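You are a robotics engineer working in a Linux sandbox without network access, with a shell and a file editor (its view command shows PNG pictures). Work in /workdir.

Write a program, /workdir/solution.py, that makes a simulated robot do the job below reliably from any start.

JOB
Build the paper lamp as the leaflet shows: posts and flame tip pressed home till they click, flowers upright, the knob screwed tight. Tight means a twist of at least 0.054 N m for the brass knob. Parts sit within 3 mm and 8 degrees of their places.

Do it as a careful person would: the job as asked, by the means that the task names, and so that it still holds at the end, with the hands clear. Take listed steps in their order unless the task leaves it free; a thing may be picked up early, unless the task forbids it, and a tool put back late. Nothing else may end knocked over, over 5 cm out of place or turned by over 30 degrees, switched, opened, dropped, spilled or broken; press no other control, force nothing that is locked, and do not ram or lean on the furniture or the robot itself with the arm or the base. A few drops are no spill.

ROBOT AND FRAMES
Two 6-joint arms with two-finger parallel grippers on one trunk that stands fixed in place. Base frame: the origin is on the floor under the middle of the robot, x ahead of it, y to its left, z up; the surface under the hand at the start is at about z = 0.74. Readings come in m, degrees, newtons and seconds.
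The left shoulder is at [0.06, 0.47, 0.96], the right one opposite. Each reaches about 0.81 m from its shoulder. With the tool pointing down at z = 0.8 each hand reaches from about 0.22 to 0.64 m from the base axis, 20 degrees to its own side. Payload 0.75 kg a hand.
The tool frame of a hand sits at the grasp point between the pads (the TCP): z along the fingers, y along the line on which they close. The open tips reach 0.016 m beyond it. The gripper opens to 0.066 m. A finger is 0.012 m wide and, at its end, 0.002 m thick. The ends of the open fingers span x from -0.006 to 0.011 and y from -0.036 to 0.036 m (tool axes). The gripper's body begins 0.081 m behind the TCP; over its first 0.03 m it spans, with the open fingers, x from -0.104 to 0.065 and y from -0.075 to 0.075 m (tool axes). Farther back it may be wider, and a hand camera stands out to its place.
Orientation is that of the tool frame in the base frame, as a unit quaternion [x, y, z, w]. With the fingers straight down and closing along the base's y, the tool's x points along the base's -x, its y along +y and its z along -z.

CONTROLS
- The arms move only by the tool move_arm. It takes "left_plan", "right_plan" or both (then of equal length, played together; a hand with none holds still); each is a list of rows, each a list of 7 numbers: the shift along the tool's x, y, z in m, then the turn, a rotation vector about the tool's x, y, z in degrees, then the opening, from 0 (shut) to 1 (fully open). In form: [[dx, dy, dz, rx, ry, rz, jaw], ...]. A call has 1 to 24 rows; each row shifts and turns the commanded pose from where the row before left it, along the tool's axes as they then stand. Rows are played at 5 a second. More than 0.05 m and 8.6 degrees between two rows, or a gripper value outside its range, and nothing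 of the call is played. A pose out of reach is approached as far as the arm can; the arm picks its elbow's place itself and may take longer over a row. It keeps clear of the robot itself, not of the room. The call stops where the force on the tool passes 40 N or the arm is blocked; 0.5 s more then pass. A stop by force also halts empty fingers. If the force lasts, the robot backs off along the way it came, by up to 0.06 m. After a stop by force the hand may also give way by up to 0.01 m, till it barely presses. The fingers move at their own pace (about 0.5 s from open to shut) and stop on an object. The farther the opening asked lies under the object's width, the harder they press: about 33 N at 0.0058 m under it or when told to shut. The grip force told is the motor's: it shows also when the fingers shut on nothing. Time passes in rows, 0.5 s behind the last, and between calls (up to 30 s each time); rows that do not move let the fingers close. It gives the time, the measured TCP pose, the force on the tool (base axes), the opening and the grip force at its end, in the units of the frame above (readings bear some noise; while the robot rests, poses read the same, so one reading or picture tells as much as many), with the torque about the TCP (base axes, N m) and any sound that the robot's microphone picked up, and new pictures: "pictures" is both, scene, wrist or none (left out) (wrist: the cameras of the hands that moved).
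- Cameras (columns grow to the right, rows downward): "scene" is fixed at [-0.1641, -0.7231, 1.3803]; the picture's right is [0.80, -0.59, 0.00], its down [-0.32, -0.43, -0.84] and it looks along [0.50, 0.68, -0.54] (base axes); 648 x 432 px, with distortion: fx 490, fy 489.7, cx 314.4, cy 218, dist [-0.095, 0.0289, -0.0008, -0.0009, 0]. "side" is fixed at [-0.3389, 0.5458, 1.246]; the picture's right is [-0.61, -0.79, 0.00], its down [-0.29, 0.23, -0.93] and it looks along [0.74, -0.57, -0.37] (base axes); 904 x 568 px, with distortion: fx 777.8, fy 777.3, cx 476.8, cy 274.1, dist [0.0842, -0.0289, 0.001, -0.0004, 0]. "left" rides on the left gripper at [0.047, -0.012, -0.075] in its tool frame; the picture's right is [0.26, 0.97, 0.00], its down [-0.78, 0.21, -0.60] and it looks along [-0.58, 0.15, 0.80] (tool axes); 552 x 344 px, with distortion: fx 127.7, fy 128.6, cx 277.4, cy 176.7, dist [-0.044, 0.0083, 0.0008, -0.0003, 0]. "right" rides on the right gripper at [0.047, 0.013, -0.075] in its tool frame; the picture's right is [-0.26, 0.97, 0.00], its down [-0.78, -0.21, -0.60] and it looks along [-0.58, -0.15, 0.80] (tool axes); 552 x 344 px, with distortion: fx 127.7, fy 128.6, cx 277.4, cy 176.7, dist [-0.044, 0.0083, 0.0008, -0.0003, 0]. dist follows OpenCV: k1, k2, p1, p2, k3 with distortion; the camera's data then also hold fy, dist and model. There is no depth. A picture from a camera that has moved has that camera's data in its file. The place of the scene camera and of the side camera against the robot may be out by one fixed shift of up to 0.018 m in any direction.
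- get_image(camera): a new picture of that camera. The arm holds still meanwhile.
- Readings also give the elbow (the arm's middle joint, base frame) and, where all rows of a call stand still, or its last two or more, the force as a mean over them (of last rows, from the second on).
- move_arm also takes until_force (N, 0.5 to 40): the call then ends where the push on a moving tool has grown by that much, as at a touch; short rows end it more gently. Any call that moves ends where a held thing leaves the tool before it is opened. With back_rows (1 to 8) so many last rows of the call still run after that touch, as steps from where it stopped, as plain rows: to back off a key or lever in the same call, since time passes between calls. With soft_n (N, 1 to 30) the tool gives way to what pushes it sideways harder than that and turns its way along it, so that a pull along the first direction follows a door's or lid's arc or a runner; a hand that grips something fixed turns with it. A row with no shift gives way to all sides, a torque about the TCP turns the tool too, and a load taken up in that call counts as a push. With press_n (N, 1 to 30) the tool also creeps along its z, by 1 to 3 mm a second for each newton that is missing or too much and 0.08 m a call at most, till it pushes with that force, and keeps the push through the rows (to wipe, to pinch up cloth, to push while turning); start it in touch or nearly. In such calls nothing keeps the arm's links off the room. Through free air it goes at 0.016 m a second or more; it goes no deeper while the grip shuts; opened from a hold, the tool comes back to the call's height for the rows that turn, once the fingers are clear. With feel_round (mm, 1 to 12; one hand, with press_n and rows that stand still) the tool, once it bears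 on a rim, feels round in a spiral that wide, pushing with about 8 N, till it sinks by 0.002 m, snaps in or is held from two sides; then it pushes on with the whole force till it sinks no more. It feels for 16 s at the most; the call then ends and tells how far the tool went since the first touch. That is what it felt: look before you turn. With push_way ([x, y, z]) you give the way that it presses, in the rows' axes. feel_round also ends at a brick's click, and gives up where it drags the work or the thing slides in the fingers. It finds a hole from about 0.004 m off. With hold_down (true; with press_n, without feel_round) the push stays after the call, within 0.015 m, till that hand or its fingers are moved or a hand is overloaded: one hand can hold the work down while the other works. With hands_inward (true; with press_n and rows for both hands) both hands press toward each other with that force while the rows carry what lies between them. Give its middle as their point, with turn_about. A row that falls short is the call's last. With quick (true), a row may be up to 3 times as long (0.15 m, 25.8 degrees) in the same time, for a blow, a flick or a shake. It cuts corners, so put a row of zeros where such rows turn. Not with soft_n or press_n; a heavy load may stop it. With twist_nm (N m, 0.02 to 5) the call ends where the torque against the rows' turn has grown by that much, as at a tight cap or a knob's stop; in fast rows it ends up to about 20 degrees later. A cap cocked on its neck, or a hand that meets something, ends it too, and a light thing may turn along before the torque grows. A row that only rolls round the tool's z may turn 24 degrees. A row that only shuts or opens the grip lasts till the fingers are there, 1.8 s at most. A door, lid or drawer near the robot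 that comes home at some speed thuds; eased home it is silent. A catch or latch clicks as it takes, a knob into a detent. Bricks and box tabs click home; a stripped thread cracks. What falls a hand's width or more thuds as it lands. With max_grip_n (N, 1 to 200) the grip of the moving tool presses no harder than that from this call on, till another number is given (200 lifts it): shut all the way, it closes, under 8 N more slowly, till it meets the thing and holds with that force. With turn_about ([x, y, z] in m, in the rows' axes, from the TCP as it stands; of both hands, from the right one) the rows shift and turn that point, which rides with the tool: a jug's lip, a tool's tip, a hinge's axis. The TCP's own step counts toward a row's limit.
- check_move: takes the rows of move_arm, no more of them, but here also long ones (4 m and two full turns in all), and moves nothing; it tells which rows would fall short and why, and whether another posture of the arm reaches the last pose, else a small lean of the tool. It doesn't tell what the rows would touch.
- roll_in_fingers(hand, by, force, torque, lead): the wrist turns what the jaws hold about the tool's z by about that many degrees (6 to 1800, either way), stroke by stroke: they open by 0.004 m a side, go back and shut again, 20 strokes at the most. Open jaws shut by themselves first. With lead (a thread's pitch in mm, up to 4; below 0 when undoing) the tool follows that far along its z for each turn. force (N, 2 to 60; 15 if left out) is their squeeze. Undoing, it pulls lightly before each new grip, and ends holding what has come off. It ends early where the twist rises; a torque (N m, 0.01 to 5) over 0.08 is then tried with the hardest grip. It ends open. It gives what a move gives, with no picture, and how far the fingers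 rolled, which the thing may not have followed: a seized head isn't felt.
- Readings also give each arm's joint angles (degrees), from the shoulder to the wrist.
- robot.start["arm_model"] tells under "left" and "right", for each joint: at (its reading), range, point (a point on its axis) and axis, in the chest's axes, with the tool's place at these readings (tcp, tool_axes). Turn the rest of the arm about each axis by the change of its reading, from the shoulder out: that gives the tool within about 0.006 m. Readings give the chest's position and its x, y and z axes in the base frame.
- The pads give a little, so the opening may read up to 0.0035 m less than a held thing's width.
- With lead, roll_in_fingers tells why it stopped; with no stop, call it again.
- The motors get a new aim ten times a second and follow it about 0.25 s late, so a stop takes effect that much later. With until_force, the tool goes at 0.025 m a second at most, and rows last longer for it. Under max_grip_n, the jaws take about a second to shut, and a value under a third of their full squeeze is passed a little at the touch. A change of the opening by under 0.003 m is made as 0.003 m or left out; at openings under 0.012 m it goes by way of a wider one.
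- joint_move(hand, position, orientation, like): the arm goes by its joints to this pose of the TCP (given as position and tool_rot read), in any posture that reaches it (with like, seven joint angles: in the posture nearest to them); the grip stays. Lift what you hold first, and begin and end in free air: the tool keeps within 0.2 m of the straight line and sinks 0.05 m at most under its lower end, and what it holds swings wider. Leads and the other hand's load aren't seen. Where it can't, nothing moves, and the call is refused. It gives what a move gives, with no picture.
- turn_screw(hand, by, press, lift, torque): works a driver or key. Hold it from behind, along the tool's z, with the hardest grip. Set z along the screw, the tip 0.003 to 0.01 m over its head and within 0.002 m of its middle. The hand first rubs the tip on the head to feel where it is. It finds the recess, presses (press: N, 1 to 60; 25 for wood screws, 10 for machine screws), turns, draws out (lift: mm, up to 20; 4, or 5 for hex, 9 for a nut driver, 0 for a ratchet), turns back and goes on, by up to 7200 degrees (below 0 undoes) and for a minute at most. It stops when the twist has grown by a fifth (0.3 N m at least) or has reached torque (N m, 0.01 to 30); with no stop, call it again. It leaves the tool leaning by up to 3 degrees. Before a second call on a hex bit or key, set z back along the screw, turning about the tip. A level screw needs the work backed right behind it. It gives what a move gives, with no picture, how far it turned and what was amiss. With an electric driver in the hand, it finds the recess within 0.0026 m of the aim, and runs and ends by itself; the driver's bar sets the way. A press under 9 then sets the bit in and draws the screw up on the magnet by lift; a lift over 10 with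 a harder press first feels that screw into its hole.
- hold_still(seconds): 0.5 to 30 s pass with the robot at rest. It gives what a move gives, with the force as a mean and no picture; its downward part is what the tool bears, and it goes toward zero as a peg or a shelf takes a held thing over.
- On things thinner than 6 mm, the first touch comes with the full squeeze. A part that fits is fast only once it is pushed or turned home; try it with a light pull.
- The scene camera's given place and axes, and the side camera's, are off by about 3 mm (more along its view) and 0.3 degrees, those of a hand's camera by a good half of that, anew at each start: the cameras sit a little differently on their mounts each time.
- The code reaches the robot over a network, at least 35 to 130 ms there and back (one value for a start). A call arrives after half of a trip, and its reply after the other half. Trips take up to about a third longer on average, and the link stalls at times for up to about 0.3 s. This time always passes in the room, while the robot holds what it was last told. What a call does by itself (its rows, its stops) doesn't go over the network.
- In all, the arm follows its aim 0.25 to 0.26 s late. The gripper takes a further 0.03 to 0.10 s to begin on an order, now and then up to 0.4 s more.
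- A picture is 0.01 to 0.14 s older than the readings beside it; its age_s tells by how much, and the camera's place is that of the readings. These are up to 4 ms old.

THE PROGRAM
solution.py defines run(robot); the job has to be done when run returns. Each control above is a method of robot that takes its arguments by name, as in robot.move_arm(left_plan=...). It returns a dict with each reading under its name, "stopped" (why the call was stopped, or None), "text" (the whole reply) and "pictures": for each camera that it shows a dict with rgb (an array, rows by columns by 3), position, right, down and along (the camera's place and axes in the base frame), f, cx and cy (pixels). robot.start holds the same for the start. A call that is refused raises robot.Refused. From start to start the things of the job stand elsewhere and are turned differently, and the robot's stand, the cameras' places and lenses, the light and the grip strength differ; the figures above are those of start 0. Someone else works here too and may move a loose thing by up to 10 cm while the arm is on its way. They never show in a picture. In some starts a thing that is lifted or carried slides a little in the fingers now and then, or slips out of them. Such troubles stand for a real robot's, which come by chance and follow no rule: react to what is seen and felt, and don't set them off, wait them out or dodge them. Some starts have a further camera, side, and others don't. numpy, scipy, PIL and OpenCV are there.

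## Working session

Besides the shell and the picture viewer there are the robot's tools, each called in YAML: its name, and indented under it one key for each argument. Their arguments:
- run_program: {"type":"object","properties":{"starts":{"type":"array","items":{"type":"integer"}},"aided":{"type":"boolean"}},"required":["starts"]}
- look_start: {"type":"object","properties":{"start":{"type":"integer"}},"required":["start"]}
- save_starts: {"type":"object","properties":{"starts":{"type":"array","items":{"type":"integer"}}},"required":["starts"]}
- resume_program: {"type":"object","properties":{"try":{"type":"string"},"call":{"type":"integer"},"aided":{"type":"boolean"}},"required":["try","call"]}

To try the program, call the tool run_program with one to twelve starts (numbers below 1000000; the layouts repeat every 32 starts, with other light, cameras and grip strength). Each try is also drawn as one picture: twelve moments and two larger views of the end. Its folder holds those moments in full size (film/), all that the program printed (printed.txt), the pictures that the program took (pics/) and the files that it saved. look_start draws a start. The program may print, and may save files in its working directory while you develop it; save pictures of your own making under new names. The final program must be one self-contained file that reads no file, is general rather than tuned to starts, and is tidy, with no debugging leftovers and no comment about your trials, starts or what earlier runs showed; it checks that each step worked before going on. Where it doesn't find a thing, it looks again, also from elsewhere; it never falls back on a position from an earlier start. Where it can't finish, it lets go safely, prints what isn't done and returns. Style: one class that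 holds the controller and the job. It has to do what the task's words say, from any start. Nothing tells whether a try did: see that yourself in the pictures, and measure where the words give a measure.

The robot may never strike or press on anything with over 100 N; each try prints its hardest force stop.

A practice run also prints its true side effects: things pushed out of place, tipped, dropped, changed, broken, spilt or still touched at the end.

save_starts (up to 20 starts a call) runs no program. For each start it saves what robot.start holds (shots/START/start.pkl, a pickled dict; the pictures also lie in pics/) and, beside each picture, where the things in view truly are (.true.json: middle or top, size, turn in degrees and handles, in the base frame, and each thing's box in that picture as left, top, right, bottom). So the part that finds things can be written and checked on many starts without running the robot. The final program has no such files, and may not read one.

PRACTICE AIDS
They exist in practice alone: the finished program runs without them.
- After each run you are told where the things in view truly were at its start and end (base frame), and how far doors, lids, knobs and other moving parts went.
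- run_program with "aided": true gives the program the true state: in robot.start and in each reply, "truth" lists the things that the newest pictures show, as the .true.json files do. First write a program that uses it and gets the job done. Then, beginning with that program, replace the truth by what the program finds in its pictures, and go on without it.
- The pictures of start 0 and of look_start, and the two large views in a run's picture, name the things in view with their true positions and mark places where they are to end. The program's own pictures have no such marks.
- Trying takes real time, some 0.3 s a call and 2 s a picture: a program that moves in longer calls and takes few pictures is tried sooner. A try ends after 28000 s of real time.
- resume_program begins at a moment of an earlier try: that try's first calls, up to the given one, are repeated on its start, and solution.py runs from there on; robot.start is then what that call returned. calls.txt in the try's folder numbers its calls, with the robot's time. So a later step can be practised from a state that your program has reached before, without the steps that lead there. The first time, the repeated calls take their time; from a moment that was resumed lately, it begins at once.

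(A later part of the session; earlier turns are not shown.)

run_program:
  starts: [1,9,4,19,16,17]

```text
start 1: the program ran to its end; ended at 129 s after 87 calls; force stops 0; side effects: none; picture: runs/028_start1/film.png
truly, at the start (base frame, m): battery candle middle [0.449, 0.113, 0.773], turned 136.0 degrees; paper pane middle [0.585, 0.035, 0.815], turned 0.0 degrees; paper pane middle [0.585, 0.083, 0.815], turned 0.0 degrees; paper pane middle [0.585, 0.131, 0.815], turned 0.0 degrees; paper pane middle [0.585, 0.179, 0.815], turned 0.0 degrees; lattice lid middle [0.508, -0.478, 0.758], turned -44.0 degrees; flame tip middle [0.396, -0.149, 0.749], turned 162.0 degrees; grooved post middle [0.445, -0.289, 0.766], turned -137.0 degrees; grooved post middle [0.493, -0.289, 0.766], turned -137.0 degrees; grooved post middle [0.541, -0.289, 0.766], turned -137.0 degrees; grooved post middle [0.589, -0.289, 0.766], turned -137.0 degrees; brass knob middle [0.424, 0.254, 0.759], turned -125.0 degrees; lamp base middle [0.57, -0.1, 0.762], turned -90.0 degrees; grey craft board middle [0.535, -0.1, 0.758], turned -90.0 degrees; bunch of keys middle [0.499, 0.429, 0.743], turned 22.0 degrees; wind-up radio crank middle [0.616, 0.407, 0.839], turned to -0.0 degrees (shut 0.0, open 360.0)
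truly, at the end (base frame, m): battery candle middle [0.571, -0.1, 0.795], turned 95.0 degrees; paper pane middle [0.585, 0.035, 0.815], turned 0.0 degrees; paper pane middle [0.585, 0.083, 0.815], turned 0.0 degrees; paper pane middle [0.585, 0.131, 0.815], turned 0.0 degrees; paper pane middle [0.585, 0.179, 0.815], turned 0.0 degrees; lattice lid middle [0.508, -0.478, 0.758], turned -44.0 degrees; flame tip middle [0.396, -0.149, 0.749], turned 162.0 degrees; grooved post middle [0.445, -0.289, 0.766], turned -143.0 degrees; grooved post middle [0.493, -0.289, 0.766], turned -143.0 degrees; grooved post middle [0.541, -0.289, 0.766], turned -143.0 degrees; grooved post middle [0.589, -0.289, 0.766], turned -143.0 degrees; brass knob middle [0.424, 0.254, 0.759], turned -125.0 degrees; bunch of keys middle [0.499, 0.429, 0.743], turned 22.0 degrees; wind-up radio crank middle [0.616, 0.407, 0.839], turned to -0.0 degrees (shut 0.0, open 360.0); wind-up radio mode switch middle [0.58, 0.409, 0.771], slid to 0.0 (shut 0.0, open 0.016)
truly, parts that move: wind-up radio crank turns from 0 (shut) to 360 (open) degrees: -0 at the start, -0 to -0 on the way, -0 at the end; right pencil drawer slides from 0 (shut) to 300 (open) mm: 0 at the start, 0 to 0 on the way, 0 at the end; spares drawer slides from 0 (shut) to 95 (open) mm: 0 at the start, 0 to 0 on the way, 0 at the end; calculator equals button slides from 0 (shut) to 2 (open) mm: -0 at the start, -0 to -0 on the way, -0 at the end; calculator plus button slides from 0 (shut) to 2 (open) mm: -0 at the start, -0 to -0 on the way, -0 at the end; wind-up radio mode switch slides from 0 (shut) to 16 (open) mm: 0 at the start, 0 to 0 on the way, 0 at the end; calculator clear button slides from 0 (shut) to 2 (open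) mm: -0 at the start, -0 to -0 on the way, -0 at the end; calculator zero button slides from 0 (shut) to 2 (open) mm: -0 at the start, -0 to -0 on the way, -0 at the end
Trouble: the flame is out of reach.
Trouble: the flame is out of reach.
Trouble: the flame is out of reach.
Trouble: the flame is out of reach.
Trouble: the flame is out of reach.
Trouble: the flame is out of reach.
GAVE UP the flame is out of reach

start 9: the program ran to its end; ended at 124 s after 79 calls; force stops 0; side effects: none; picture: runs/028_start9/film.png
truly, at the start (base frame, m): battery candle middle [0.399, 0.042, 0.769], turned 95.0 degrees; paper pane middle [0.585, 0.185, 0.815], turned 0.0 degrees; paper pane middle [0.585, 0.233, 0.815], turned 0.0 degrees; paper pane middle [0.585, 0.281, 0.815], turned 0.0 degrees; paper pane middle [0.585, 0.329, 0.815], turned 0.0 degrees; lattice lid middle [0.48, -0.348, 0.758], turned -92.0 degrees; flame tip middle [0.586, 0.155, 0.757], turned -15.0 degrees; grooved post middle [0.445, -0.139, 0.766], turned -146.0 degrees; grooved post middle [0.493, -0.139, 0.766], turned -146.0 degrees; grooved post middle [0.541, -0.139, 0.766], turned -146.0 degrees; grooved post middle [0.589, -0.139, 0.766], turned -146.0 degrees; brass knob middle [0.403, 0.22, 0.751], turned -145.0 degrees; lamp base middle [0.57, 0.05, 0.762], turned -90.0 degrees; grey craft board middle [0.535, 0.05, 0.758], turned -90.0 degrees; right pencil drawer middle [0.592, -0.038, 0.652], slid to 0.0 (shut 0.0, open 0.3); calculator clear button middle [0.691, 0.24, 0.756], slid to -0.0 (shut 0.0, open 0.002)
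truly, at the end (base frame, m): battery candle middle [0.57, 0.05, 0.795], turned 180.0 degrees; paper pane middle [0.585, 0.185, 0.815], turned 0.0 degrees; paper pane middle [0.585, 0.233, 0.815], turned 0.0 degrees; paper pane middle [0.585, 0.281, 0.815], turned 0.0 degrees; paper pane middle [0.585, 0.329, 0.815], turned 0.0 degrees; lattice lid middle [0.48, -0.348, 0.758], turned -92.0 degrees; flame tip middle [0.585, 0.151, 0.757], turned -93.0 degrees; grooved post middle [0.445, -0.14, 0.766], turned -148.0 degrees; grooved post middle [0.493, -0.14, 0.766], turned -148.0 degrees; grooved post middle [0.541, -0.14, 0.766], turned -148.0 degrees; grooved post middle [0.589, -0.14, 0.766], turned -148.0 degrees; brass knob middle [0.403, 0.22, 0.751], turned -145.0 degrees; washers drawer middle [0.531, -0.654, 1.083], slid to 0.0 (shut 0.0, open 0.095); spares drawer middle [0.531, -0.654, 1.024], slid to 0.0 (shut 0.0, open 0.095); cells drawer middle [0.531, -0.654, 1.142], slid to -0.0 (shut 0.0, open 0.095); bunch of keys middle [0.473, 0.6, 0.743], turned -1.0 degrees
truly, parts that move: right pencil drawer slides from 0 (shut) to 300 (open) mm: 0 at the start, 0 to 0 on the way, 0 at the end; calculator clear button slides from 0 (shut) to 2 (open) mm: -0 at the start, -0 to -0 on the way, -0 at the end; top desk drawer slides from 0 (shut) to 364 (open) mm: 0 at the start, 0 to 0 on the way, 0 at the end; spares drawer slides from 0 (shut) to 95 (open) mm: 0 at the start, 0 to 0 on the way, 0 at the end; calculator plus button slides from 0 (shut) to 2 (open) mm: -0 at the start, -0 to -0 on the way, -0 at the end; washers drawer slides from 0 (shut) to 95 (open) mm: 0 at the start, 0 to 0 on the way, 0 at the end; cells drawer slides from 0 (shut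) to 95 (open) mm: -0 at the start, -0 to -0 on the way, -0 at the end; calculator equals button slides from 0 (shut) to 2 (open) mm: -0 at the start, -0 to -0 on the way, -0 at the end
Trouble: the flame is out of reach.
Trouble: the flame is out of reach.
Trouble: the flame is out of reach.
Trouble: the flame is out of reach.
Trouble: the flame is out of reach.
Trouble: the flame is out of reach.
GAVE UP the flame is out of reach

start 4: the program ran to its end; ended at 501 s after 475 calls; force stops 1, the hardest at 40 N; side effects: none; picture: runs/028_start4/film.png
truly, at the start (base frame, m): battery candle middle [0.37, -0.089, 0.773], turned 82.0 degrees; paper pane middle [0.485, -0.015, 0.815], turned 0.0 degrees; paper pane middle [0.485, 0.033, 0.815], turned 0.0 degrees; paper pane middle [0.485, 0.081, 0.815], turned 0.0 degrees; paper pane middle [0.485, 0.129, 0.815], turned 0.0 degrees; lattice lid middle [0.443, -0.585, 0.758], turned 73.0 degrees; flame tip middle [0.294, 0.135, 0.749], turned 146.0 degrees; grooved post middle [0.345, -0.339, 0.766], turned -150.0 degrees; grooved post middle [0.393, -0.339, 0.766], turned -150.0 degrees; grooved post middle [0.441, -0.339, 0.766], turned -150.0 degrees; grooved post middle [0.489, -0.339, 0.766], turned -150.0 degrees; brass knob middle [0.305, 0.177, 0.752], turned 45.0 degrees; lamp base middle [0.47, -0.15, 0.762], turned -90.0 degrees; grey craft board middle [0.435, -0.15, 0.758], turned -90.0 degrees; lamp leaflet middle [0.669, -0.397, 0.873], turned -91.0 degrees; calculator plus button middle [0.591, -0.041, 0.756], slid to -0.0 (shut 0.0, open 0.002)
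truly, at the end (base frame, m): battery candle middle [0.47, -0.151, 0.795], turned 84.0 degrees; paper pane middle [0.485, -0.015, 0.815], turned 0.0 degrees; paper pane middle [0.485, 0.033, 0.815], turned 0.0 degrees; paper pane middle [0.485, 0.081, 0.815], turned 0.0 degrees; paper pane middle [0.485, 0.129, 0.815], turned 0.0 degrees; lattice lid middle [0.443, -0.585, 0.758], turned 73.0 degrees; flame tip middle [0.47, -0.151, 0.829], turned 64.0 degrees; grooved post middle [0.345, -0.34, 0.766], turned -153.0 degrees; grooved post middle [0.393, -0.34, 0.766], turned -153.0 degrees; grooved post middle [0.441, -0.34, 0.766], turned -153.0 degrees; grooved post middle [0.489, -0.34, 0.766], turned -153.0 degrees; brass knob middle [0.305, 0.177, 0.752], turned 45.0 degrees; wind-up radio crank middle [0.493, 0.434, 0.839], turned to -0.0 degrees (shut 0.0, open 360.0); bunch of keys middle [0.379, 0.452, 0.743], turned -21.0 degrees; wind-up radio mode switch middle [0.458, 0.446, 0.771], slid to 0.0 (shut 0.0, open 0.016); wind-up radio middle [0.493, 0.467, 0.782], turned -91.0 degrees
truly, parts that move: calculator plus button slides from 0 (shut) to 2 (open) mm: -0 at the start, -0 to -0 on the way, -0 at the end; wind-up radio crank turns from 0 (shut) to 360 (open) degrees: -0 at the start, -0 to -0 on the way, -0 at the end; right pencil drawer slides from 0 (shut) to 300 (open) mm: 0 at the start, 0 to 0 on the way, 0 at the end; spares drawer slides from 0 (shut) to 95 (open) mm: 0 at the start, 0 to 0 on the way, 0 at the end; wind-up radio mode switch slides from 0 (shut) to 16 (open) mm: 0 at the start, 0 to 0 on the way, 0 at the end; calculator clear button slides from 0 (shut) to 2 (open) mm: -0 at the start, -0 to -0 on the way, -0 at the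 end; calculator zero button slides from 0 (shut) to 2 (open) mm: -0 at the start, -0 to -0 on the way, -0 at the end; left pencil drawer slides from 0 (shut) to 300 (open) mm: 0 at the start, 0 to 0 on the way, 0 at the end
Trouble: the flame does not find its seat.
Trouble: the flame does not find its seat.
Trouble: the flame does not click.
Trouble: the flame does not click.
Trouble: the right arm stopped: stopped in row 1 (right hand): the force on the tool passed its limit at 40 N (the readings are from after the stop); the commanded pose is now the measured one.
Trouble: the flame does not click.
GAVE UP the flame does not click

start 19: the program ran to its end; ended at 131 s after 79 calls; force stops 0; side effects: none; picture: runs/028_start19/film.png
truly, at the start (base frame, m): battery candle middle [0.284, 0.119, 0.773], turned -171.0 degrees; paper pane middle [0.435, 0.035, 0.815], turned 0.0 degrees; paper pane middle [0.435, 0.083, 0.815], turned 0.0 degrees; paper pane middle [0.435, 0.131, 0.815], turned 0.0 degrees; paper pane middle [0.435, 0.179, 0.815], turned 0.0 degrees; lattice lid middle [0.358, -0.533, 0.758], turned 151.0 degrees; flame tip middle [0.418, 0.245, 0.757], turned 54.0 degrees; grooved post middle [0.295, -0.289, 0.766], turned -139.0 degrees; grooved post middle [0.343, -0.289, 0.766], turned -139.0 degrees; grooved post middle [0.391, -0.289, 0.766], turned -139.0 degrees; grooved post middle [0.439, -0.289, 0.766], turned -139.0 degrees; brass knob middle [0.313, 0.248, 0.759], turned 162.0 degrees; lamp base middle [0.42, -0.1, 0.762], turned -90.0 degrees; grey craft board middle [0.385, -0.1, 0.758], turned -90.0 degrees; calculator equals button middle [0.541, 0.036, 0.756], slid to -0.0 (shut 0.0, open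 0.002); calculator minus button middle [0.566, 0.009, 0.756], slid to -0.0 (shut 0.0, open 0.002)
truly, at the end (base frame, m): battery candle middle [0.42, -0.1, 0.795], turned -151.0 degrees; paper pane middle [0.435, 0.035, 0.815], turned 0.0 degrees; paper pane middle [0.435, 0.083, 0.815], turned 0.0 degrees; paper pane middle [0.435, 0.131, 0.815], turned 0.0 degrees; paper pane middle [0.435, 0.179, 0.815], turned 0.0 degrees; lattice lid middle [0.358, -0.533, 0.758], turned 151.0 degrees; flame tip middle [0.422, 0.243, 0.757], turned -24.0 degrees; grooved post middle [0.295, -0.29, 0.766], turned -146.0 degrees; grooved post middle [0.343, -0.29, 0.766], turned -146.0 degrees; grooved post middle [0.391, -0.29, 0.766], turned -146.0 degrees; grooved post middle [0.439, -0.29, 0.766], turned -146.0 degrees; brass knob middle [0.313, 0.248, 0.759], turned 162.0 degrees; wind-up radio crank middle [0.461, 0.48, 0.839], turned to -0.0 degrees (shut 0.0, open 360.0); bunch of keys middle [0.31, 0.51, 0.743], turned -9.0 degrees; wind-up radio mode switch middle [0.425, 0.485, 0.771], slid to 0.0 (shut 0.0, open 0.016); wind-up radio middle [0.456, 0.513, 0.782], turned -81.0 degrees
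truly, parts that move: calculator equals button slides from 0 (shut) to 2 (open) mm: -0 at the start, -0 to -0 on the way, -0 at the end; calculator minus button slides from 0 (shut) to 2 (open) mm: -0 at the start, -0 to -0 on the way, -0 at the end; wind-up radio crank turns from 0 (shut) to 360 (open) degrees: -0 at the start, -0 to -0 on the way, -0 at the end; spares drawer slides from 0 (shut) to 95 (open) mm: 0 at the start, 0 to 0 on the way, 0 at the end; calculator plus button slides from 0 (shut) to 2 (open) mm: -0 at the start, -0 to -0 on the way, -0 at the end; washers drawer slides from 0 (shut) to 95 (open) mm: 0 at the start, 0 to 0 on the way, 0 at the end; calculator zero button slides from 0 (shut) to 2 (open) mm: -0 at the start, -0 to -0 on the way, -0 at the end; calculator clear button slides from 0 (shut) to 2 (open) mm: -0 at the start, -0 to -0 on the way, -0 at the end
Trouble: the flame is out of reach.
Trouble: the flame is out of reach.
Trouble: the flame is out of reach.
Trouble: the flame is out of reach.
Trouble: the flame is out of reach.
Trouble: the flame is out of reach.
GAVE UP the flame is out of reach

start 16: the program ran to its end; ended at 136 s after 80 calls; force stops 0; side effects: none; picture: runs/028_start16/film.png
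truly, at the start (base frame, m): battery candle middle [0.251, -0.004, 0.769], turned 154.0 degrees; paper pane middle [0.435, 0.185, 0.815], turned 0.0 degrees; paper pane middle [0.435, 0.233, 0.815], turned 0.0 degrees; paper pane middle [0.435, 0.281, 0.815], turned 0.0 degrees; paper pane middle [0.435, 0.329, 0.815], turned 0.0 degrees; lattice lid middle [0.411, -0.391, 0.758], turned 172.0 degrees; flame tip middle [0.31, 0.274, 0.757], turned -34.0 degrees; grooved post middle [0.295, -0.139, 0.766], turned -147.0 degrees; grooved post middle [0.343, -0.139, 0.766], turned -147.0 degrees; grooved post middle [0.391, -0.139, 0.766], turned -147.0 degrees; grooved post middle [0.439, -0.139, 0.766], turned -147.0 degrees; brass knob middle [0.284, 0.128, 0.759], turned -105.0 degrees; lamp base middle [0.42, 0.05, 0.762], turned -90.0 degrees; grey craft board middle [0.385, 0.05, 0.758], turned -90.0 degrees; calculator clear button middle [0.541, 0.241, 0.756], slid to -0.0 (shut 0.0, open 0.002); calculator zero button middle [0.541, 0.214, 0.756], slid to -0.0 (shut 0.0, open 0.002)
truly, at the end (base frame, m): battery candle middle [0.42, 0.05, 0.795], turned 74.0 degrees; paper pane middle [0.435, 0.185, 0.815], turned 0.0 degrees; paper pane middle [0.435, 0.233, 0.815], turned 0.0 degrees; paper pane middle [0.435, 0.281, 0.815], turned 0.0 degrees; paper pane middle [0.435, 0.329, 0.815], turned 0.0 degrees; lattice lid middle [0.411, -0.391, 0.758], turned 172.0 degrees; flame tip middle [0.31, 0.274, 0.757], turned -34.0 degrees; grooved post middle [0.295, -0.139, 0.766], turned -150.0 degrees; grooved post middle [0.343, -0.139, 0.766], turned -150.0 degrees; grooved post middle [0.391, -0.139, 0.766], turned -150.0 degrees; grooved post middle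 [0.439, -0.139, 0.766], turned -150.0 degrees; brass knob middle [0.284, 0.128, 0.759], turned -105.0 degrees; washers drawer middle [0.381, -0.654, 1.083], slid to 0.0 (shut 0.0, open 0.095); spares drawer middle [0.381, -0.654, 1.024], slid to 0.0 (shut 0.0, open 0.095); cells drawer middle [0.381, -0.654, 1.142], slid to -0.0 (shut 0.0, open 0.095); fuses drawer middle [0.51, -0.654, 1.083], slid to -0.0 (shut 0.0, open 0.095)
truly, parts that move: calculator clear button slides from 0 (shut) to 2 (open) mm: -0 at the start, -0 to -0 on the way, -0 at the end; calculator zero button slides from 0 (shut) to 2 (open) mm: -0 at the start, -0 to -0 on the way, -0 at the end; wind-up radio crank turns from 0 (shut) to 360 (open) degrees: -0 at the start, -0 to -0 on the way, -0 at the end; calculator plus button slides from 0 (shut) to 2 (open) mm: -0 at the start, -0 to -0 on the way, -0 at the end; cash box middle dial turns from 0 (shut) to 324 (open) degrees: 0 at the start, 0 to 0 on the way, 0 at the end; spares drawer slides from 0 (shut) to 95 (open) mm: 0 at the start, 0 to 0 on the way, 0 at the end; calculator equals button slides from 0 (shut) to 2 (open) mm: -0 at the start, -0 to -0 on the way, -0 at the end; washers drawer slides from 0 (shut) to 95 (open) mm: 0 at the start, 0 to 0 on the way, 0 at the end
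Trouble: the flame is out of reach.
Trouble: the flame is out of reach.
Trouble: the flame is out of reach.
Trouble: the flame is out of reach.
Trouble: the flame is out of reach.
Trouble: the flame is out of reach.
GAVE UP the flame is out of reach

start 17: the program ran to its end; ended at 128 s after 79 calls; force stops 0; side effects: none; picture: runs/028_start17/film.png
truly, at the start (base frame, m): battery candle middle [0.348, -0.025, 0.769], turned -63.0 degrees; paper pane middle [0.535, 0.085, 0.815], turned 0.0 degrees; paper pane middle [0.535, 0.133, 0.815], turned 0.0 degrees; paper pane middle [0.535, 0.181, 0.815], turned 0.0 degrees; paper pane middle [0.535, 0.229, 0.815], turned 0.0 degrees; lattice lid middle [0.471, -0.461, 0.758], turned 133.0 degrees; flame tip middle [0.446, 0.305, 0.757], turned 132.0 degrees; grooved post middle [0.395, -0.239, 0.766], turned -145.0 degrees; grooved post middle [0.443, -0.239, 0.766], turned -145.0 degrees; grooved post middle [0.491, -0.239, 0.766], turned -145.0 degrees; grooved post middle [0.539, -0.239, 0.766], turned -145.0 degrees; brass knob middle [0.421, 0.047, 0.759], turned -150.0 degrees; grey craft board middle [0.485, -0.05, 0.758], turned -90.0 degrees; lamp base middle [0.52, -0.05, 0.762], turned -90.0 degrees; calculator clear button middle [0.641, 0.14, 0.756], slid to -0.0 (shut 0.0, open 0.002); calculator zero button middle [0.641, 0.113, 0.756], slid to -0.0 (shut 0.0, open 0.002)
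truly, at the end (base frame, m): battery candle middle [0.52, -0.05, 0.795], turned 174.0 degrees; paper pane middle [0.535, 0.085, 0.815], turned 0.0 degrees; paper pane middle [0.535, 0.133, 0.815], turned 0.0 degrees; paper pane middle [0.535, 0.181, 0.815], turned 0.0 degrees; paper pane middle [0.535, 0.229, 0.815], turned 0.0 degrees; lattice lid middle [0.471, -0.461, 0.758], turned 133.0 degrees; flame tip middle [0.449, 0.308, 0.757], turned 54.0 degrees; grooved post middle [0.395, -0.24, 0.766], turned -148.0 degrees; grooved post middle [0.443, -0.24, 0.766], turned -148.0 degrees; grooved post middle [0.491, -0.24, 0.766], turned -148.0 degrees; grooved post middle [0.539, -0.24, 0.766], turned -148.0 degrees; brass knob middle [0.421, 0.047, 0.759], turned -150.0 degrees; bunch of keys middle [0.43, 0.554, 0.743], turned 13.0 degrees; wind-up radio crank middle [0.559, 0.534, 0.839], turned to -0.0 degrees (shut 0.0, open 360.0); washers drawer middle [0.481, -0.754, 1.083], slid to 0.0 (shut 0.0, open 0.095); spares drawer middle [0.481, -0.754, 1.024], slid to 0.0 (shut 0.0, open 0.095)
truly, parts that move: calculator clear button slides from 0 (shut) to 2 (open) mm: -0 at the start, -0 to -0 on the way, -0 at the end; calculator zero button slides from 0 (shut) to 2 (open) mm: -0 at the start, -0 to -0 on the way, -0 at the end; wind-up radio crank turns from 0 (shut) to 360 (open) degrees: -0 at the start, -0 to -0 on the way, -0 at the end; right pencil drawer slides from 0 (shut) to 300 (open) mm: 0 at the start, 0 to 0 on the way, 0 at the end; spares drawer slides from 0 (shut) to 95 (open) mm: 0 at the start, 0 to 0 on the way, 0 at the end; calculator plus button slides from 0 (shut) to 2 (open) mm: -0 at the start, -0 to -0 on the way, -0 at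 the end; wind-up radio mode switch slides from 0 (shut) to 16 (open) mm: 0 at the start, 0 to 0 on the way, 0 at the end; washers drawer slides from 0 (shut) to 95 (open) mm: 0 at the start, 0 to 0 on the way, 0 at the end
Trouble: the flame is out of reach.
Trouble: the flame is out of reach.
Trouble: the flame is out of reach.
Trouble: the flame is out of reach.
Trouble: the flame is out of reach.
Trouble: the flame is out of reach.
GAVE UP the flame is out of reach
```

```bash
cd /workdir && ls && wc -l src/*.py && cat lg.sh && cat build.py && cat src/10_head.py src/20_geom.py
```

```text
build.py
dev
lg.sh
mont.py
old
pics
runs
shots
solution.py
src
start0
sub.py
summ.py
    50 src/10_head.py
   123 src/20_geom.py
   149 src/30_camera.py
   243 src/40_shape.py
    78 src/50_parts.py
   110 src/55_find.py
    45 src/57_holds.py
   278 src/60_arm.py
   104 src/70_see.py
   272 src/80_handle.py
   320 src/82_insert.py
   163 src/85_job.py
  1935 total
#!/bin/bash
# lg.sh RUN [grep -v pattern] [n]
grep -v " look \|${2:-zzzz}" runs/$1*/log.txt | cut -c9-220 | sed 's/  */ /g' | head -${3:-100}
import glob,sys
src=''.join(open(f).read() for f in sorted(glob.glob('/workdir/src/*.py')))
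open('/workdir/dev/core.py','w').write(src)
if len(sys.argv)>1 and sys.argv[1]=='final': open('/workdir/solution.py','w').write(src)
elif len(sys.argv)>1: open('/workdir/solution.py','w').write(src+'\n\n'+open('/workdir/dev/hooks.py').read()+'\n\n'+open(f'/workdir/dev/{sys.argv[1]}.py').read())
compile(src,'core','exec')
"""Builds the paper lamp of the leaflet with two soft-jointed arms.

The hand cameras find their true poses on the grid of the craft board, which
calibrates the arms. Parts are found by fitting edge models to the pictures.
The right arm assembles; the left arm feeds it and watches the insertions.
"""
import contextlib
import functools
import itertools
from types import SimpleNamespace as Record

import cv2
import numpy as np
from scipy.spatial import ConvexHull
from scipy.spatial.distance import cdist
from scipy.spatial.transform import Rotation

rad, deg, norm = np.radians, np.degrees, np.linalg.norm
X, Y, Z = np.eye(3)

# The arms (m, rad, N m / rad).
SHOULDER = {"left": np.array([0.06, 0.47, 0.96]), "right": np.array([0.06, -0.47, 0.96])}
MIRROR = {"left": -1.0, "right": 1.0}
UPPER_ARM, FOREARM, HAND = 0.30585, 0.3, 0.1997
ELBOW_BEND = np.arctan2(0.05955, 0.3)
JOINT_LOW = rad([-170, -100, 22, -170, -100, -170])
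JOINT_HIGH = rad([170, 68, 170, 170, 120, 170])
STIFFNESS = np.array([43.0, 265.0, 227.0, 78.0, 37.0, 10.4])
LINK_WEIGHTS = 9.81 * np.array([0.8, 0.85, 0.9])
SAG = rad([0.0, -0.138, -0.108, -0.556, -0.357, 0.0])
DEAD_BAND = rad([0.146, 0.177, 0.43, 0.176, 0.207, 0.184])
BAND_GROWTH = rad([0.0, 0.086, 0.0, 0.1, 0.04, 0.0])
FULL_OPENING = 0.066
MODEL_SCATTER = np.diag(np.r_[[0.0006] * 3, rad([0.15] * 3)] ** 2)

# A finger, from its inner tip's plane outward: two convex bodies and its outline as the hand camera sees it.
FINGER_BODIES = [1e-3 * np.array(corners) for corners in (
    [(x, y, 16) for x in (-0.6, 9.3) for y in (0, 1.6)]
    + [(20.4, 21, -35), (23, 5, -40), (-23.7, 6.3, -50), (-20, 6, -59), (-22, 25, -59), (24, 25, -59)],
    [(x, y, z) for x, z in ((22, -42), (28.5, -47.5), (31, -54), (20, -82), (-20, -82), (-20, -58)) for y in (5.5, 26)])]
FINGER_OUTLINE = 1e-3 * np.array([[(-2.4, 0.5, 10.7), (-22.5, 6.0, -46.7)], [(2, 0, 16), (7, 0, 16)],
                                  [(9.6, 2.2, 14.5), (14.3, 10.3, -7)]])

# The board's frame has the base frame's axes and heights; its origin is under the lamp base's place on the mat.
DESK_Z, MAT_Z, GRID = 0.74, 0.748, 0.02
MAT_MIDDLE, MAT_HALF = np.array([-0.035, 0.0]), np.array([0.12, 0.44])
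DESK_EDGE = -0.19
BLOOM = 0.3  # how far, in pixels, bright areas may spread over their edges
SURVEY = {"right": [(-0.07, -0.1), (-0.06, -0.3), (-0.03, -0.4), (-0.02, -0.15), (-0.1, 0.0)],
          "left": [(-0.1, 0.15), (-0.1, 0.33), (0.0, 0.36), (-0.1, 0.2), (-0.1, 0.03)]}


# Poses are 4 x 4 matrices; a twist is a shift and a rotation vector.

def pose(position=(0, 0, 0), rotation=np.eye(3)):
    out = np.eye(4)
    out[:3, :3], out[:3, 3] = rotation, position
    return out


def inverse(a):
    return pose(-a[:3, :3].T @ a[:3, 3], a[:3, :3].T)


def apply(a, points):
    return np.asarray(points, float) @ a[:3, :3].T + a[:3, 3]


def turn(vector):
    angle = norm(vector)
    if angle < 1e-12:
        return np.eye(3)
    x, y, z = np.asarray(vector) / angle
    k = np.array([[0, -z, y], [z, 0, -x], [-y, x, 0]])
    return np.eye(3) + np.sin(angle) * k + (1 - np.cos(angle)) * k @ k


def unit(v):
    return v / norm(v, axis=-1, keepdims=True)


def wrap(angle, period=2 * np.pi):
    return (angle + period / 2) % period - period / 2


def twisted(a, twist):
    """The pose shifted, and turned about its own origin, in base axes."""
    return pose(a[:3, 3] + twist[:3], turn(twist[3:]) @ a[:3, :3])


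def twist_between(a, b):
    return np.r_[b[:3, 3] - a[:3, 3], Rotation.from_matrix(b[:3, :3] @ a[:3, :3].T).as_rotvec()]


def shifted(a, shift):
    return pose(a[:3, 3] + shift, a[:3, :3])


def heading(a):
    return np.arctan2(a[1, 0], a[0, 0])


def tool_pose(position, azimuth=0.0, tilt=0.0):
    """Fingers down, then tilted toward the azimuth (degrees); the camera trails."""
    return pose(position, turn(Z * rad(azimuth)) @ turn(-Y * rad(tilt)) @ np.diag([-1.0, 1.0, -1.0]))


def chain(side, q):
    """The tool's pose, the joints' axes and a point on each axis."""
    s, shoulder = MIRROR[side], SHOULDER[side]
    waist = turn(Z * s * q[0])
    elbow = shoulder + waist @ turn(Y * (q[1] + ELBOW_BEND))[:, 2] * UPPER_ARM
    fore = waist @ turn(Y * (q[1] + q[2]))
    wrist = elbow + fore[:, 2] * FOREARM
    rolled = fore @ turn(Z * s * q[3])
    tool = rolled @ turn(Y * q[4]) @ turn(Z * s * q[5])
    axes = np.array([s * Z, waist[:, 1], waist[:, 1], s * fore[:, 2], rolled[:, 1], s * tool[:, 2]])
    return pose(wrist + tool[:, 2] * HAND, tool), axes, np.array([shoulder, shoulder, elbow, wrist, wrist, wrist])


def jacobian(side, q, point=None):
    tool, axes, origins = chain(side, q)
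    point = tool[:3, 3] if point is None else point
    return np.vstack([np.cross(axes, point - origins).T, axes.T])


def joints_for(side, tool):
    """The elbow-up joint angles for a tool pose, or None where it is out of reach."""
    s = MIRROR[side]
    wrist = tool[:3, 3] - tool[:3, 2] * HAND - SHOULDER[side]
    reach = norm(wrist)
    if not 0.1 < reach < UPPER_ARM + FOREARM - 1e-4:
        return None
    azimuth, slope = np.arctan2(wrist[1], wrist[0]), np.arctan2(norm(wrist[:2]), wrist[2])
    upper = slope - np.arccos((UPPER_ARM ** 2 + reach ** 2 - FOREARM ** 2) / (2 * UPPER_ARM * reach))
    fore = slope + np.arccos((FOREARM ** 2 + reach ** 2 - UPPER_ARM ** 2) / (2 * FOREARM * reach))
    m = (turn(Z * azimuth) @ turn(Y * fore)).T @ tool[:3, :3]
    return np.array([s * azimuth, upper - ELBOW_BEND, fore - upper + ELBOW_BEND, s * np.arctan2(m[1, 2], m[0, 2]),
                     np.arccos(np.clip(m[2, 2], -1, 1)), s * np.arctan2(m[2, 1], -m[2, 0])])


def joints_near(side, q, tool, trust):
    """Joint angles q, refined by a reading of the tool's pose that has this trust per m and per rad."""
    weight = np.repeat(trust, 3)
    for _ in range(2):
        slope, miss = jacobian(side, q) * weight[:, None], twist_between(chain(side, q)[0], tool) * weight
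        q = q + np.linalg.solve(slope.T @ slope + np.eye(6) * 1e6, slope.T @ miss)
    return q


def dead_band(side, q):
    """The middle and the half width of the lead that each joint needs; both grow with the weight it bears."""
    tool, axes, origins = chain(side, q)
    centres = [(origins[0] + origins[2]) / 2, (origins[2] + origins[3]) / 2, origins[3] + 0.09 * tool[:3, 2]]
    load = np.zeros(6)
    for centre, weight, count in zip(centres, LINK_WEIGHTS, (2, 4, 6)):
        load[:count] += (axes * np.cross(centre - origins, -Z * weight)).sum(1)[:count]
    return SAG * load, DEAD_BAND + BAND_GROWTH * np.abs(load)


@functools.lru_cache(None)
def hand_spheres(opening):
    """Rows of centre and radius that fill the hand, in its tool frame, with a margin that grows toward the wrist."""
    along = np.linspace(0, 1, 13)[:, None] ** 1.7
    finger = np.vstack([np.array([tip, 1.2, 14.8, 1.4]) * (1 - along) + np.array([root, 15.5, -55, 10.5]) * along
                        for tip, root in ((0.6, -13), (8.1, 21))] + [(-8, 16, -72, 13), (8, 16, -72, 13)])
    finger[:, 1] += 500 * opening
    body = [np.linspace((x, -64, -90, 14), (x, 64, -90, 14), 9) for x in (-9, 13)]
    body += [[(54, y, -82, 17), (40, y, -98, 14), (-88, y, -118, 24), (-60, y, -118, 24)] for y in (-10, 10)]
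    body.append(np.linspace((0, 0, -122, 34), (0, 0, -200, 38), 4))
    balls = 1e-3 * np.vstack([finger, finger * [1, -1, 1, 1], *body])
    balls[:, 3] += 0.04 * (0.015 - balls[:, 2])
    return balls
```

```bash
cd /workdir && cat src/50_parts.py src/57_holds.py
```

```text
# The parts. Each has its origin in the middle of its underside and z up.

def turned(profile, warm=True):
    """A shape turned from a (radius, height) profile."""
    solids = [cylinder(2 * min(a[0], b[0]) + abs(a[0] - b[0]) * 0.5 - 2e-4, (a[1], b[1]))
              for a, b in zip(profile, profile[1:]) if b[1] > a[1]]
    return make_shape(solids, [], profile, 0.0015, warm)


CORNERS = [(0.05 * i, 0.05 * j) for i in (-1, 1) for j in (-1, 1)]
BASE_TOP, SOCKET_DEPTH, POST_TOP, GROOVE = 0.022, 0.013, 0.145, 0.0024
BASE = make_shape([prism(0.1316, (0, 0.0218)), cylinder(0.0492, (0, 0.0284))],
                  [prism(0.0169, (BASE_TOP - SOCKET_DEPTH, 0.03), at) for at in CORNERS]
                  + [cylinder(0.0395, (0.0218, 0.03))],
                  [(0.03, 0.022), (0.0248, 0.022), (0.0248, 0.0285), (0.0195, 0.0285), (0.0195, 0.022), (0, 0.022)])
POST = make_shape([prism(0.016, (0, POST_TOP)), cylinder(0.0078, (0, 0.154))],
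                  [box(*pair, (0.0123, 0.146)) for side in ((0.0046, 0.009), (-0.009, -0.0046))
                   for pair in ((side, (-GROOVE, GROOVE)), ((-GROOVE, GROOVE), side))],
                  [(0.004, POST_TOP), (0.004, 0.154), (0.003, 0.155), (0, 0.155)])
PANE = make_shape([box((-0.045, 0.045), (-0.002, 0.002), (0, 0.13))],
                  [box((-0.0351, 0.0351), face, (0.007, 0.123)) for face in ((-0.003, -0.0019), (0.0019, 0.003))])
PANE_CORNERS = np.array([-0.045 * X, 0.045 * X])
LID = make_shape([prism(0.128, (0, 0.01)), cylinder(0.0058, (0, 0.02))],
                 [prism(0.0098, (-0.001, 0.011), at) for at in CORNERS]
                 + [prism(0.033, (-0.001, 0.011), 0.49 * np.array(at)) for at in CORNERS],
                 [(0.003, 0.01), (0.003, 0.02), (0, 0.02)])
CANDLE = turned([(0, 0), (0.019, 0), (0.019, 0.0414), (0.0034, 0.0414), (0.0034, 0.049), (0, 0.049)], warm=False)
FLAME = turned([(0, 0), (0.008, 0), (0.008, 0.0095), (0.0089, 0.015), (0.006, 0.025), (0.0005, 0.035), (0, 0.035)])
KNOB = turned([(0, 0), (0.0086, 0), (0.0086, 0.012), (0.0138, 0.012), (0.0138, 0.0208), (0, 0.0208)])

# The board with its rack and rails, the room round it, and a hand as it blocks a view.
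RACK = box((-0.04, 0.07), (0.11, 0.305), (MAT_Z, 0.776))
BOARD = make_shape([RACK] + [box((-0.15, 0.045), (y - 0.005, y + 0.005), (MAT_Z, 0.758)) for y in (-0.23, -0.15)])
ROOM = Record(solids=[box((DESK_EDGE, 0.6), (-0.9, 0.9), (0.6, DESK_Z)),
                      box(*np.c_[MAT_MIDDLE - MAT_HALF, MAT_MIDDLE + MAT_HALF], (0.6, MAT_Z)),
                      box((0.1, 0.6), (-0.9, 0.9), (0.6, 0.78)), box((0.17, 0.6), (-0.9, 0.9), (0.6, 0.9)),
                      box((0.12, 0.6), (-0.5, 0), (0.6, 0.86)), box((0.15, 0.6), (-0.5, 0), (0.6, 1.01)),
                      box((DESK_EDGE, 0.6), (0.47, 0.9), (0.6, 0.87)), box((DESK_EDGE, 0.6), (-0.9, -0.56), (0.6, 0.8)),
                      box((-0.12, 0.6), (-0.9, -0.68), (0.97, 1.3)), box((0.25, 0.6), (-0.9, 0.9), (0.6, 2))])
TRUNK = Record(solids=[box((-0.5, 0.178), (-0.62, 0.62), (0, 0.836))])
PEDESTAL = Record(solids=[cylinder(0.31, (-0.3, -0.11)), cylinder(0.22, (-0.3, 0.04))])


def hand_shape(opening):
    blocks = [box((-0.02, 0.025), (-0.075, 0.075), (-0.1, -0.075)), box((-0.105, 0.068), (-0.024, 0.024), (-0.14, -0.068)),
              prism(0.075, (-0.5, -0.1))]
    for depth, side in itertools.product(np.arange(0.008, 0.095, 0.008), (-1, 1)):
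        size = min(depth, 0.07)
        across = sorted(side * (opening / 2 + np.array([0.0, 0.002 + 0.35 * size])))
        blocks.append(box((-0.001 - 0.33 * size, 0.01 + 0.3 * size), across, (0.016 - depth, 0.024 - depth)))
    return Record(solids=blocks, holes=[], low=np.array([-0.105, -0.075, -0.5]), high=np.array([0.068, 0.075, 0.016]))


def finger_edges(opening):
    """The outline of both fingers, as a shape without a body."""
    lines = np.vstack([(FINGER_OUTLINE + Y * opening / 2) * [1, side, 1] for side in (-1, 1)])
    counts = np.ceil(norm(lines[:, 1] - lines[:, 0], axis=1) / 0.002).astype(int)
    return Record(points=np.vstack([np.linspace(*line, n) for line, n in zip(lines, counts)]),
                  tangents=np.repeat(unit(lines[:, 1] - lines[:, 0]), counts, 0), flanks=np.zeros((0, 4)),
                  solids=[], holes=[], low=np.zeros(3), high=np.zeros(3), warm=False)


def board_likeness(view, shifts):
    """How well warm wood and grey mat in a view match the board's plan, for each shift of the camera."""
    points = np.array([(x, y, MAT_Z) for x in np.arange(-0.18, 0.1, 0.01) for y in np.arange(-0.455, 0.46, 0.014)])
    warm = (np.abs(points[:, :2] - MAT_MIDDLE) > MAT_HALF).any(1)
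    points[warm, 2] = DESK_Z
    for block in (*BOARD.solids, prism(0.132, (0, MAT_Z + BASE_TOP))):
        on = ((points[:, :2] > block.low[:2]) & (points[:, :2] < block.high[:2])).all(1)
        points[on, 2], warm[on] = block.high[2], True
    pixels = project(view, points - np.asarray(shifts)[:, None])
    colour = sample(view.soft, pixels)
    weight = in_sight(view, pixels) * (colour.mean(-1) > 60) + 1e-6
    warmth = np.log(colour[..., 0] / colour[..., 2])
    a, b = (c - (c * weight).sum(1, keepdims=True) / weight.sum(1, keepdims=True) for c in (warmth, warm + 0 * warmth))
    return (a * b * weight).sum(1) / np.sqrt((a * a * weight).sum(1) * len(points) + 1e-9)


# How each part is handled. A hold is a tool pose in the part's frame, listed with how much it is disliked.

def hold(point, tilt, depth):
    """The fingers lean by tilt degrees toward the part's x and reach past the point by depth."""
    return tool_pose(point, 0, tilt) @ pose([-0.004, 0, depth - 0.016])


def handling(width, play, count, holds, lift=0.03, **seating):
    """A way to hold a part: its width there, the room for each open finger, how many turns of it are alike."""
    spins = [pose((0, 0, 0), turn(Z * 2 * np.pi * k / count)) for k in range(count)]
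    return Record(width=width, opening=width + 2 * play, spins=spins, holds=holds, lift=lift, **seating)


# A part meets the rim of its seat at one height over its place, is inside at another, and is let go by a third.
HANDLING = {
    "candle": handling(0.038, 0.009, 18, [(abs(t - 35) / 30, hold((0, 0, 0.027), t, 0.009)) for t in (0, 15, 30, 45, 60)],
                       rim=0.0065, inside=0.0035, rest=0.0, free=0.0, lean=4, lead=0.0012),
    "flame": handling(0.017, 0.006, 18,
                      [(abs(t - 52) / 20, hold((0, 0, 0.012), t, 0.0045)) for t in (30, 45, 55, 65, 75, 88)],
                      rim=0.0085, inside=0.0073, rest=0.003, free=0.0, lean=0, lead=0.0),
    "post": handling(0.016, 0.006, 4, [(abs(t - 55) / 20, hold((0, 0, 0.07), t, 0.005)) for t in (45, 55, 65, 75, 90)],
                     rim=SOCKET_DEPTH, inside=SOCKET_DEPTH - 0.003, rest=0.003, free=0.0, lean=6, lead=0.0017),
    "pane": handling(0.004, 0.007, 2,
                     [(abs(t - 25) / 20, hold((-0.015, 0, 0.124), t, 0.005)) for t in (22, 33, 45, 60)], 0.04,
                     rim=0.132, free=0.025),
    "lid": handling(0.016, 0.005, 4, [(abs(t - 15) / 20, hold((-0.024, 0, 0.0065), t, 0.003)) for t in (0, 15, 30, 45)],
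                    rim=0.01, inside=0.007, rest=0.0, free=0.0, lean=0, lead=0.0),
    "knob": handling(0.028, 0.007, 18, [(t / 30, hold((0, 0, 0.016), t, 0.007)) for t in (0, 20, 35, 50, 65)],
                     rim=0.01, inside=0.0083, rest=0.007, free=0.0, lean=0, lead=0.0)}
PRESSING = {
    "post": handling(0.008, 0.009, 4, [(t / 30, hold((0, 0, POST_TOP + 0.0045 + t / 13000), t, 0)) for t in range(0, 76, 15)]),
    "flame": handling(0.014, 0.006, 18, [(t / 30, hold((0, 0, 0.024), t, 0.003)) for t in range(0, 76, 15)])}
PASSING = {
    "post": handling(0.016, 0.006, 4, [(0, hold((0, 0, 0.12), 60, 0.005)), (0.5, hold((0, 0, 0.12), 80, 0.005))]),
    "pane": handling(0.004, 0.007, 2, [(0, hold((-0.031, 0, 0.123), 60, 0.005)), (1, hold((-0.039, 0, 0.11), 80, 0.005))], 0.04)}
SEATS = {"candle": [pose(Z * BASE_TOP)],
         "flame": [pose(Z * (BASE_TOP + 0.0418))],
         "post": [pose([*CORNERS[k], BASE_TOP - SOCKET_DEPTH]) for k in (0, 3, 2, 1)],
         "pane": [pose((0, 0, 0), turn(Z * rad(a))) @ pose([0, 0.05, BASE_TOP]) for a in (0, 270, 180, 90)],
         "lid": [pose(Z * 0.154)],
         "knob": [pose(Z * 0.164)]}
PITCH, TIGHT, SCREWING_GRIP = 0.001, 0.054, 14.0
FINISHED = make_shape([prism(0.132, (0, 0.165)), cylinder(0.006, (0, 0.174))])
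```

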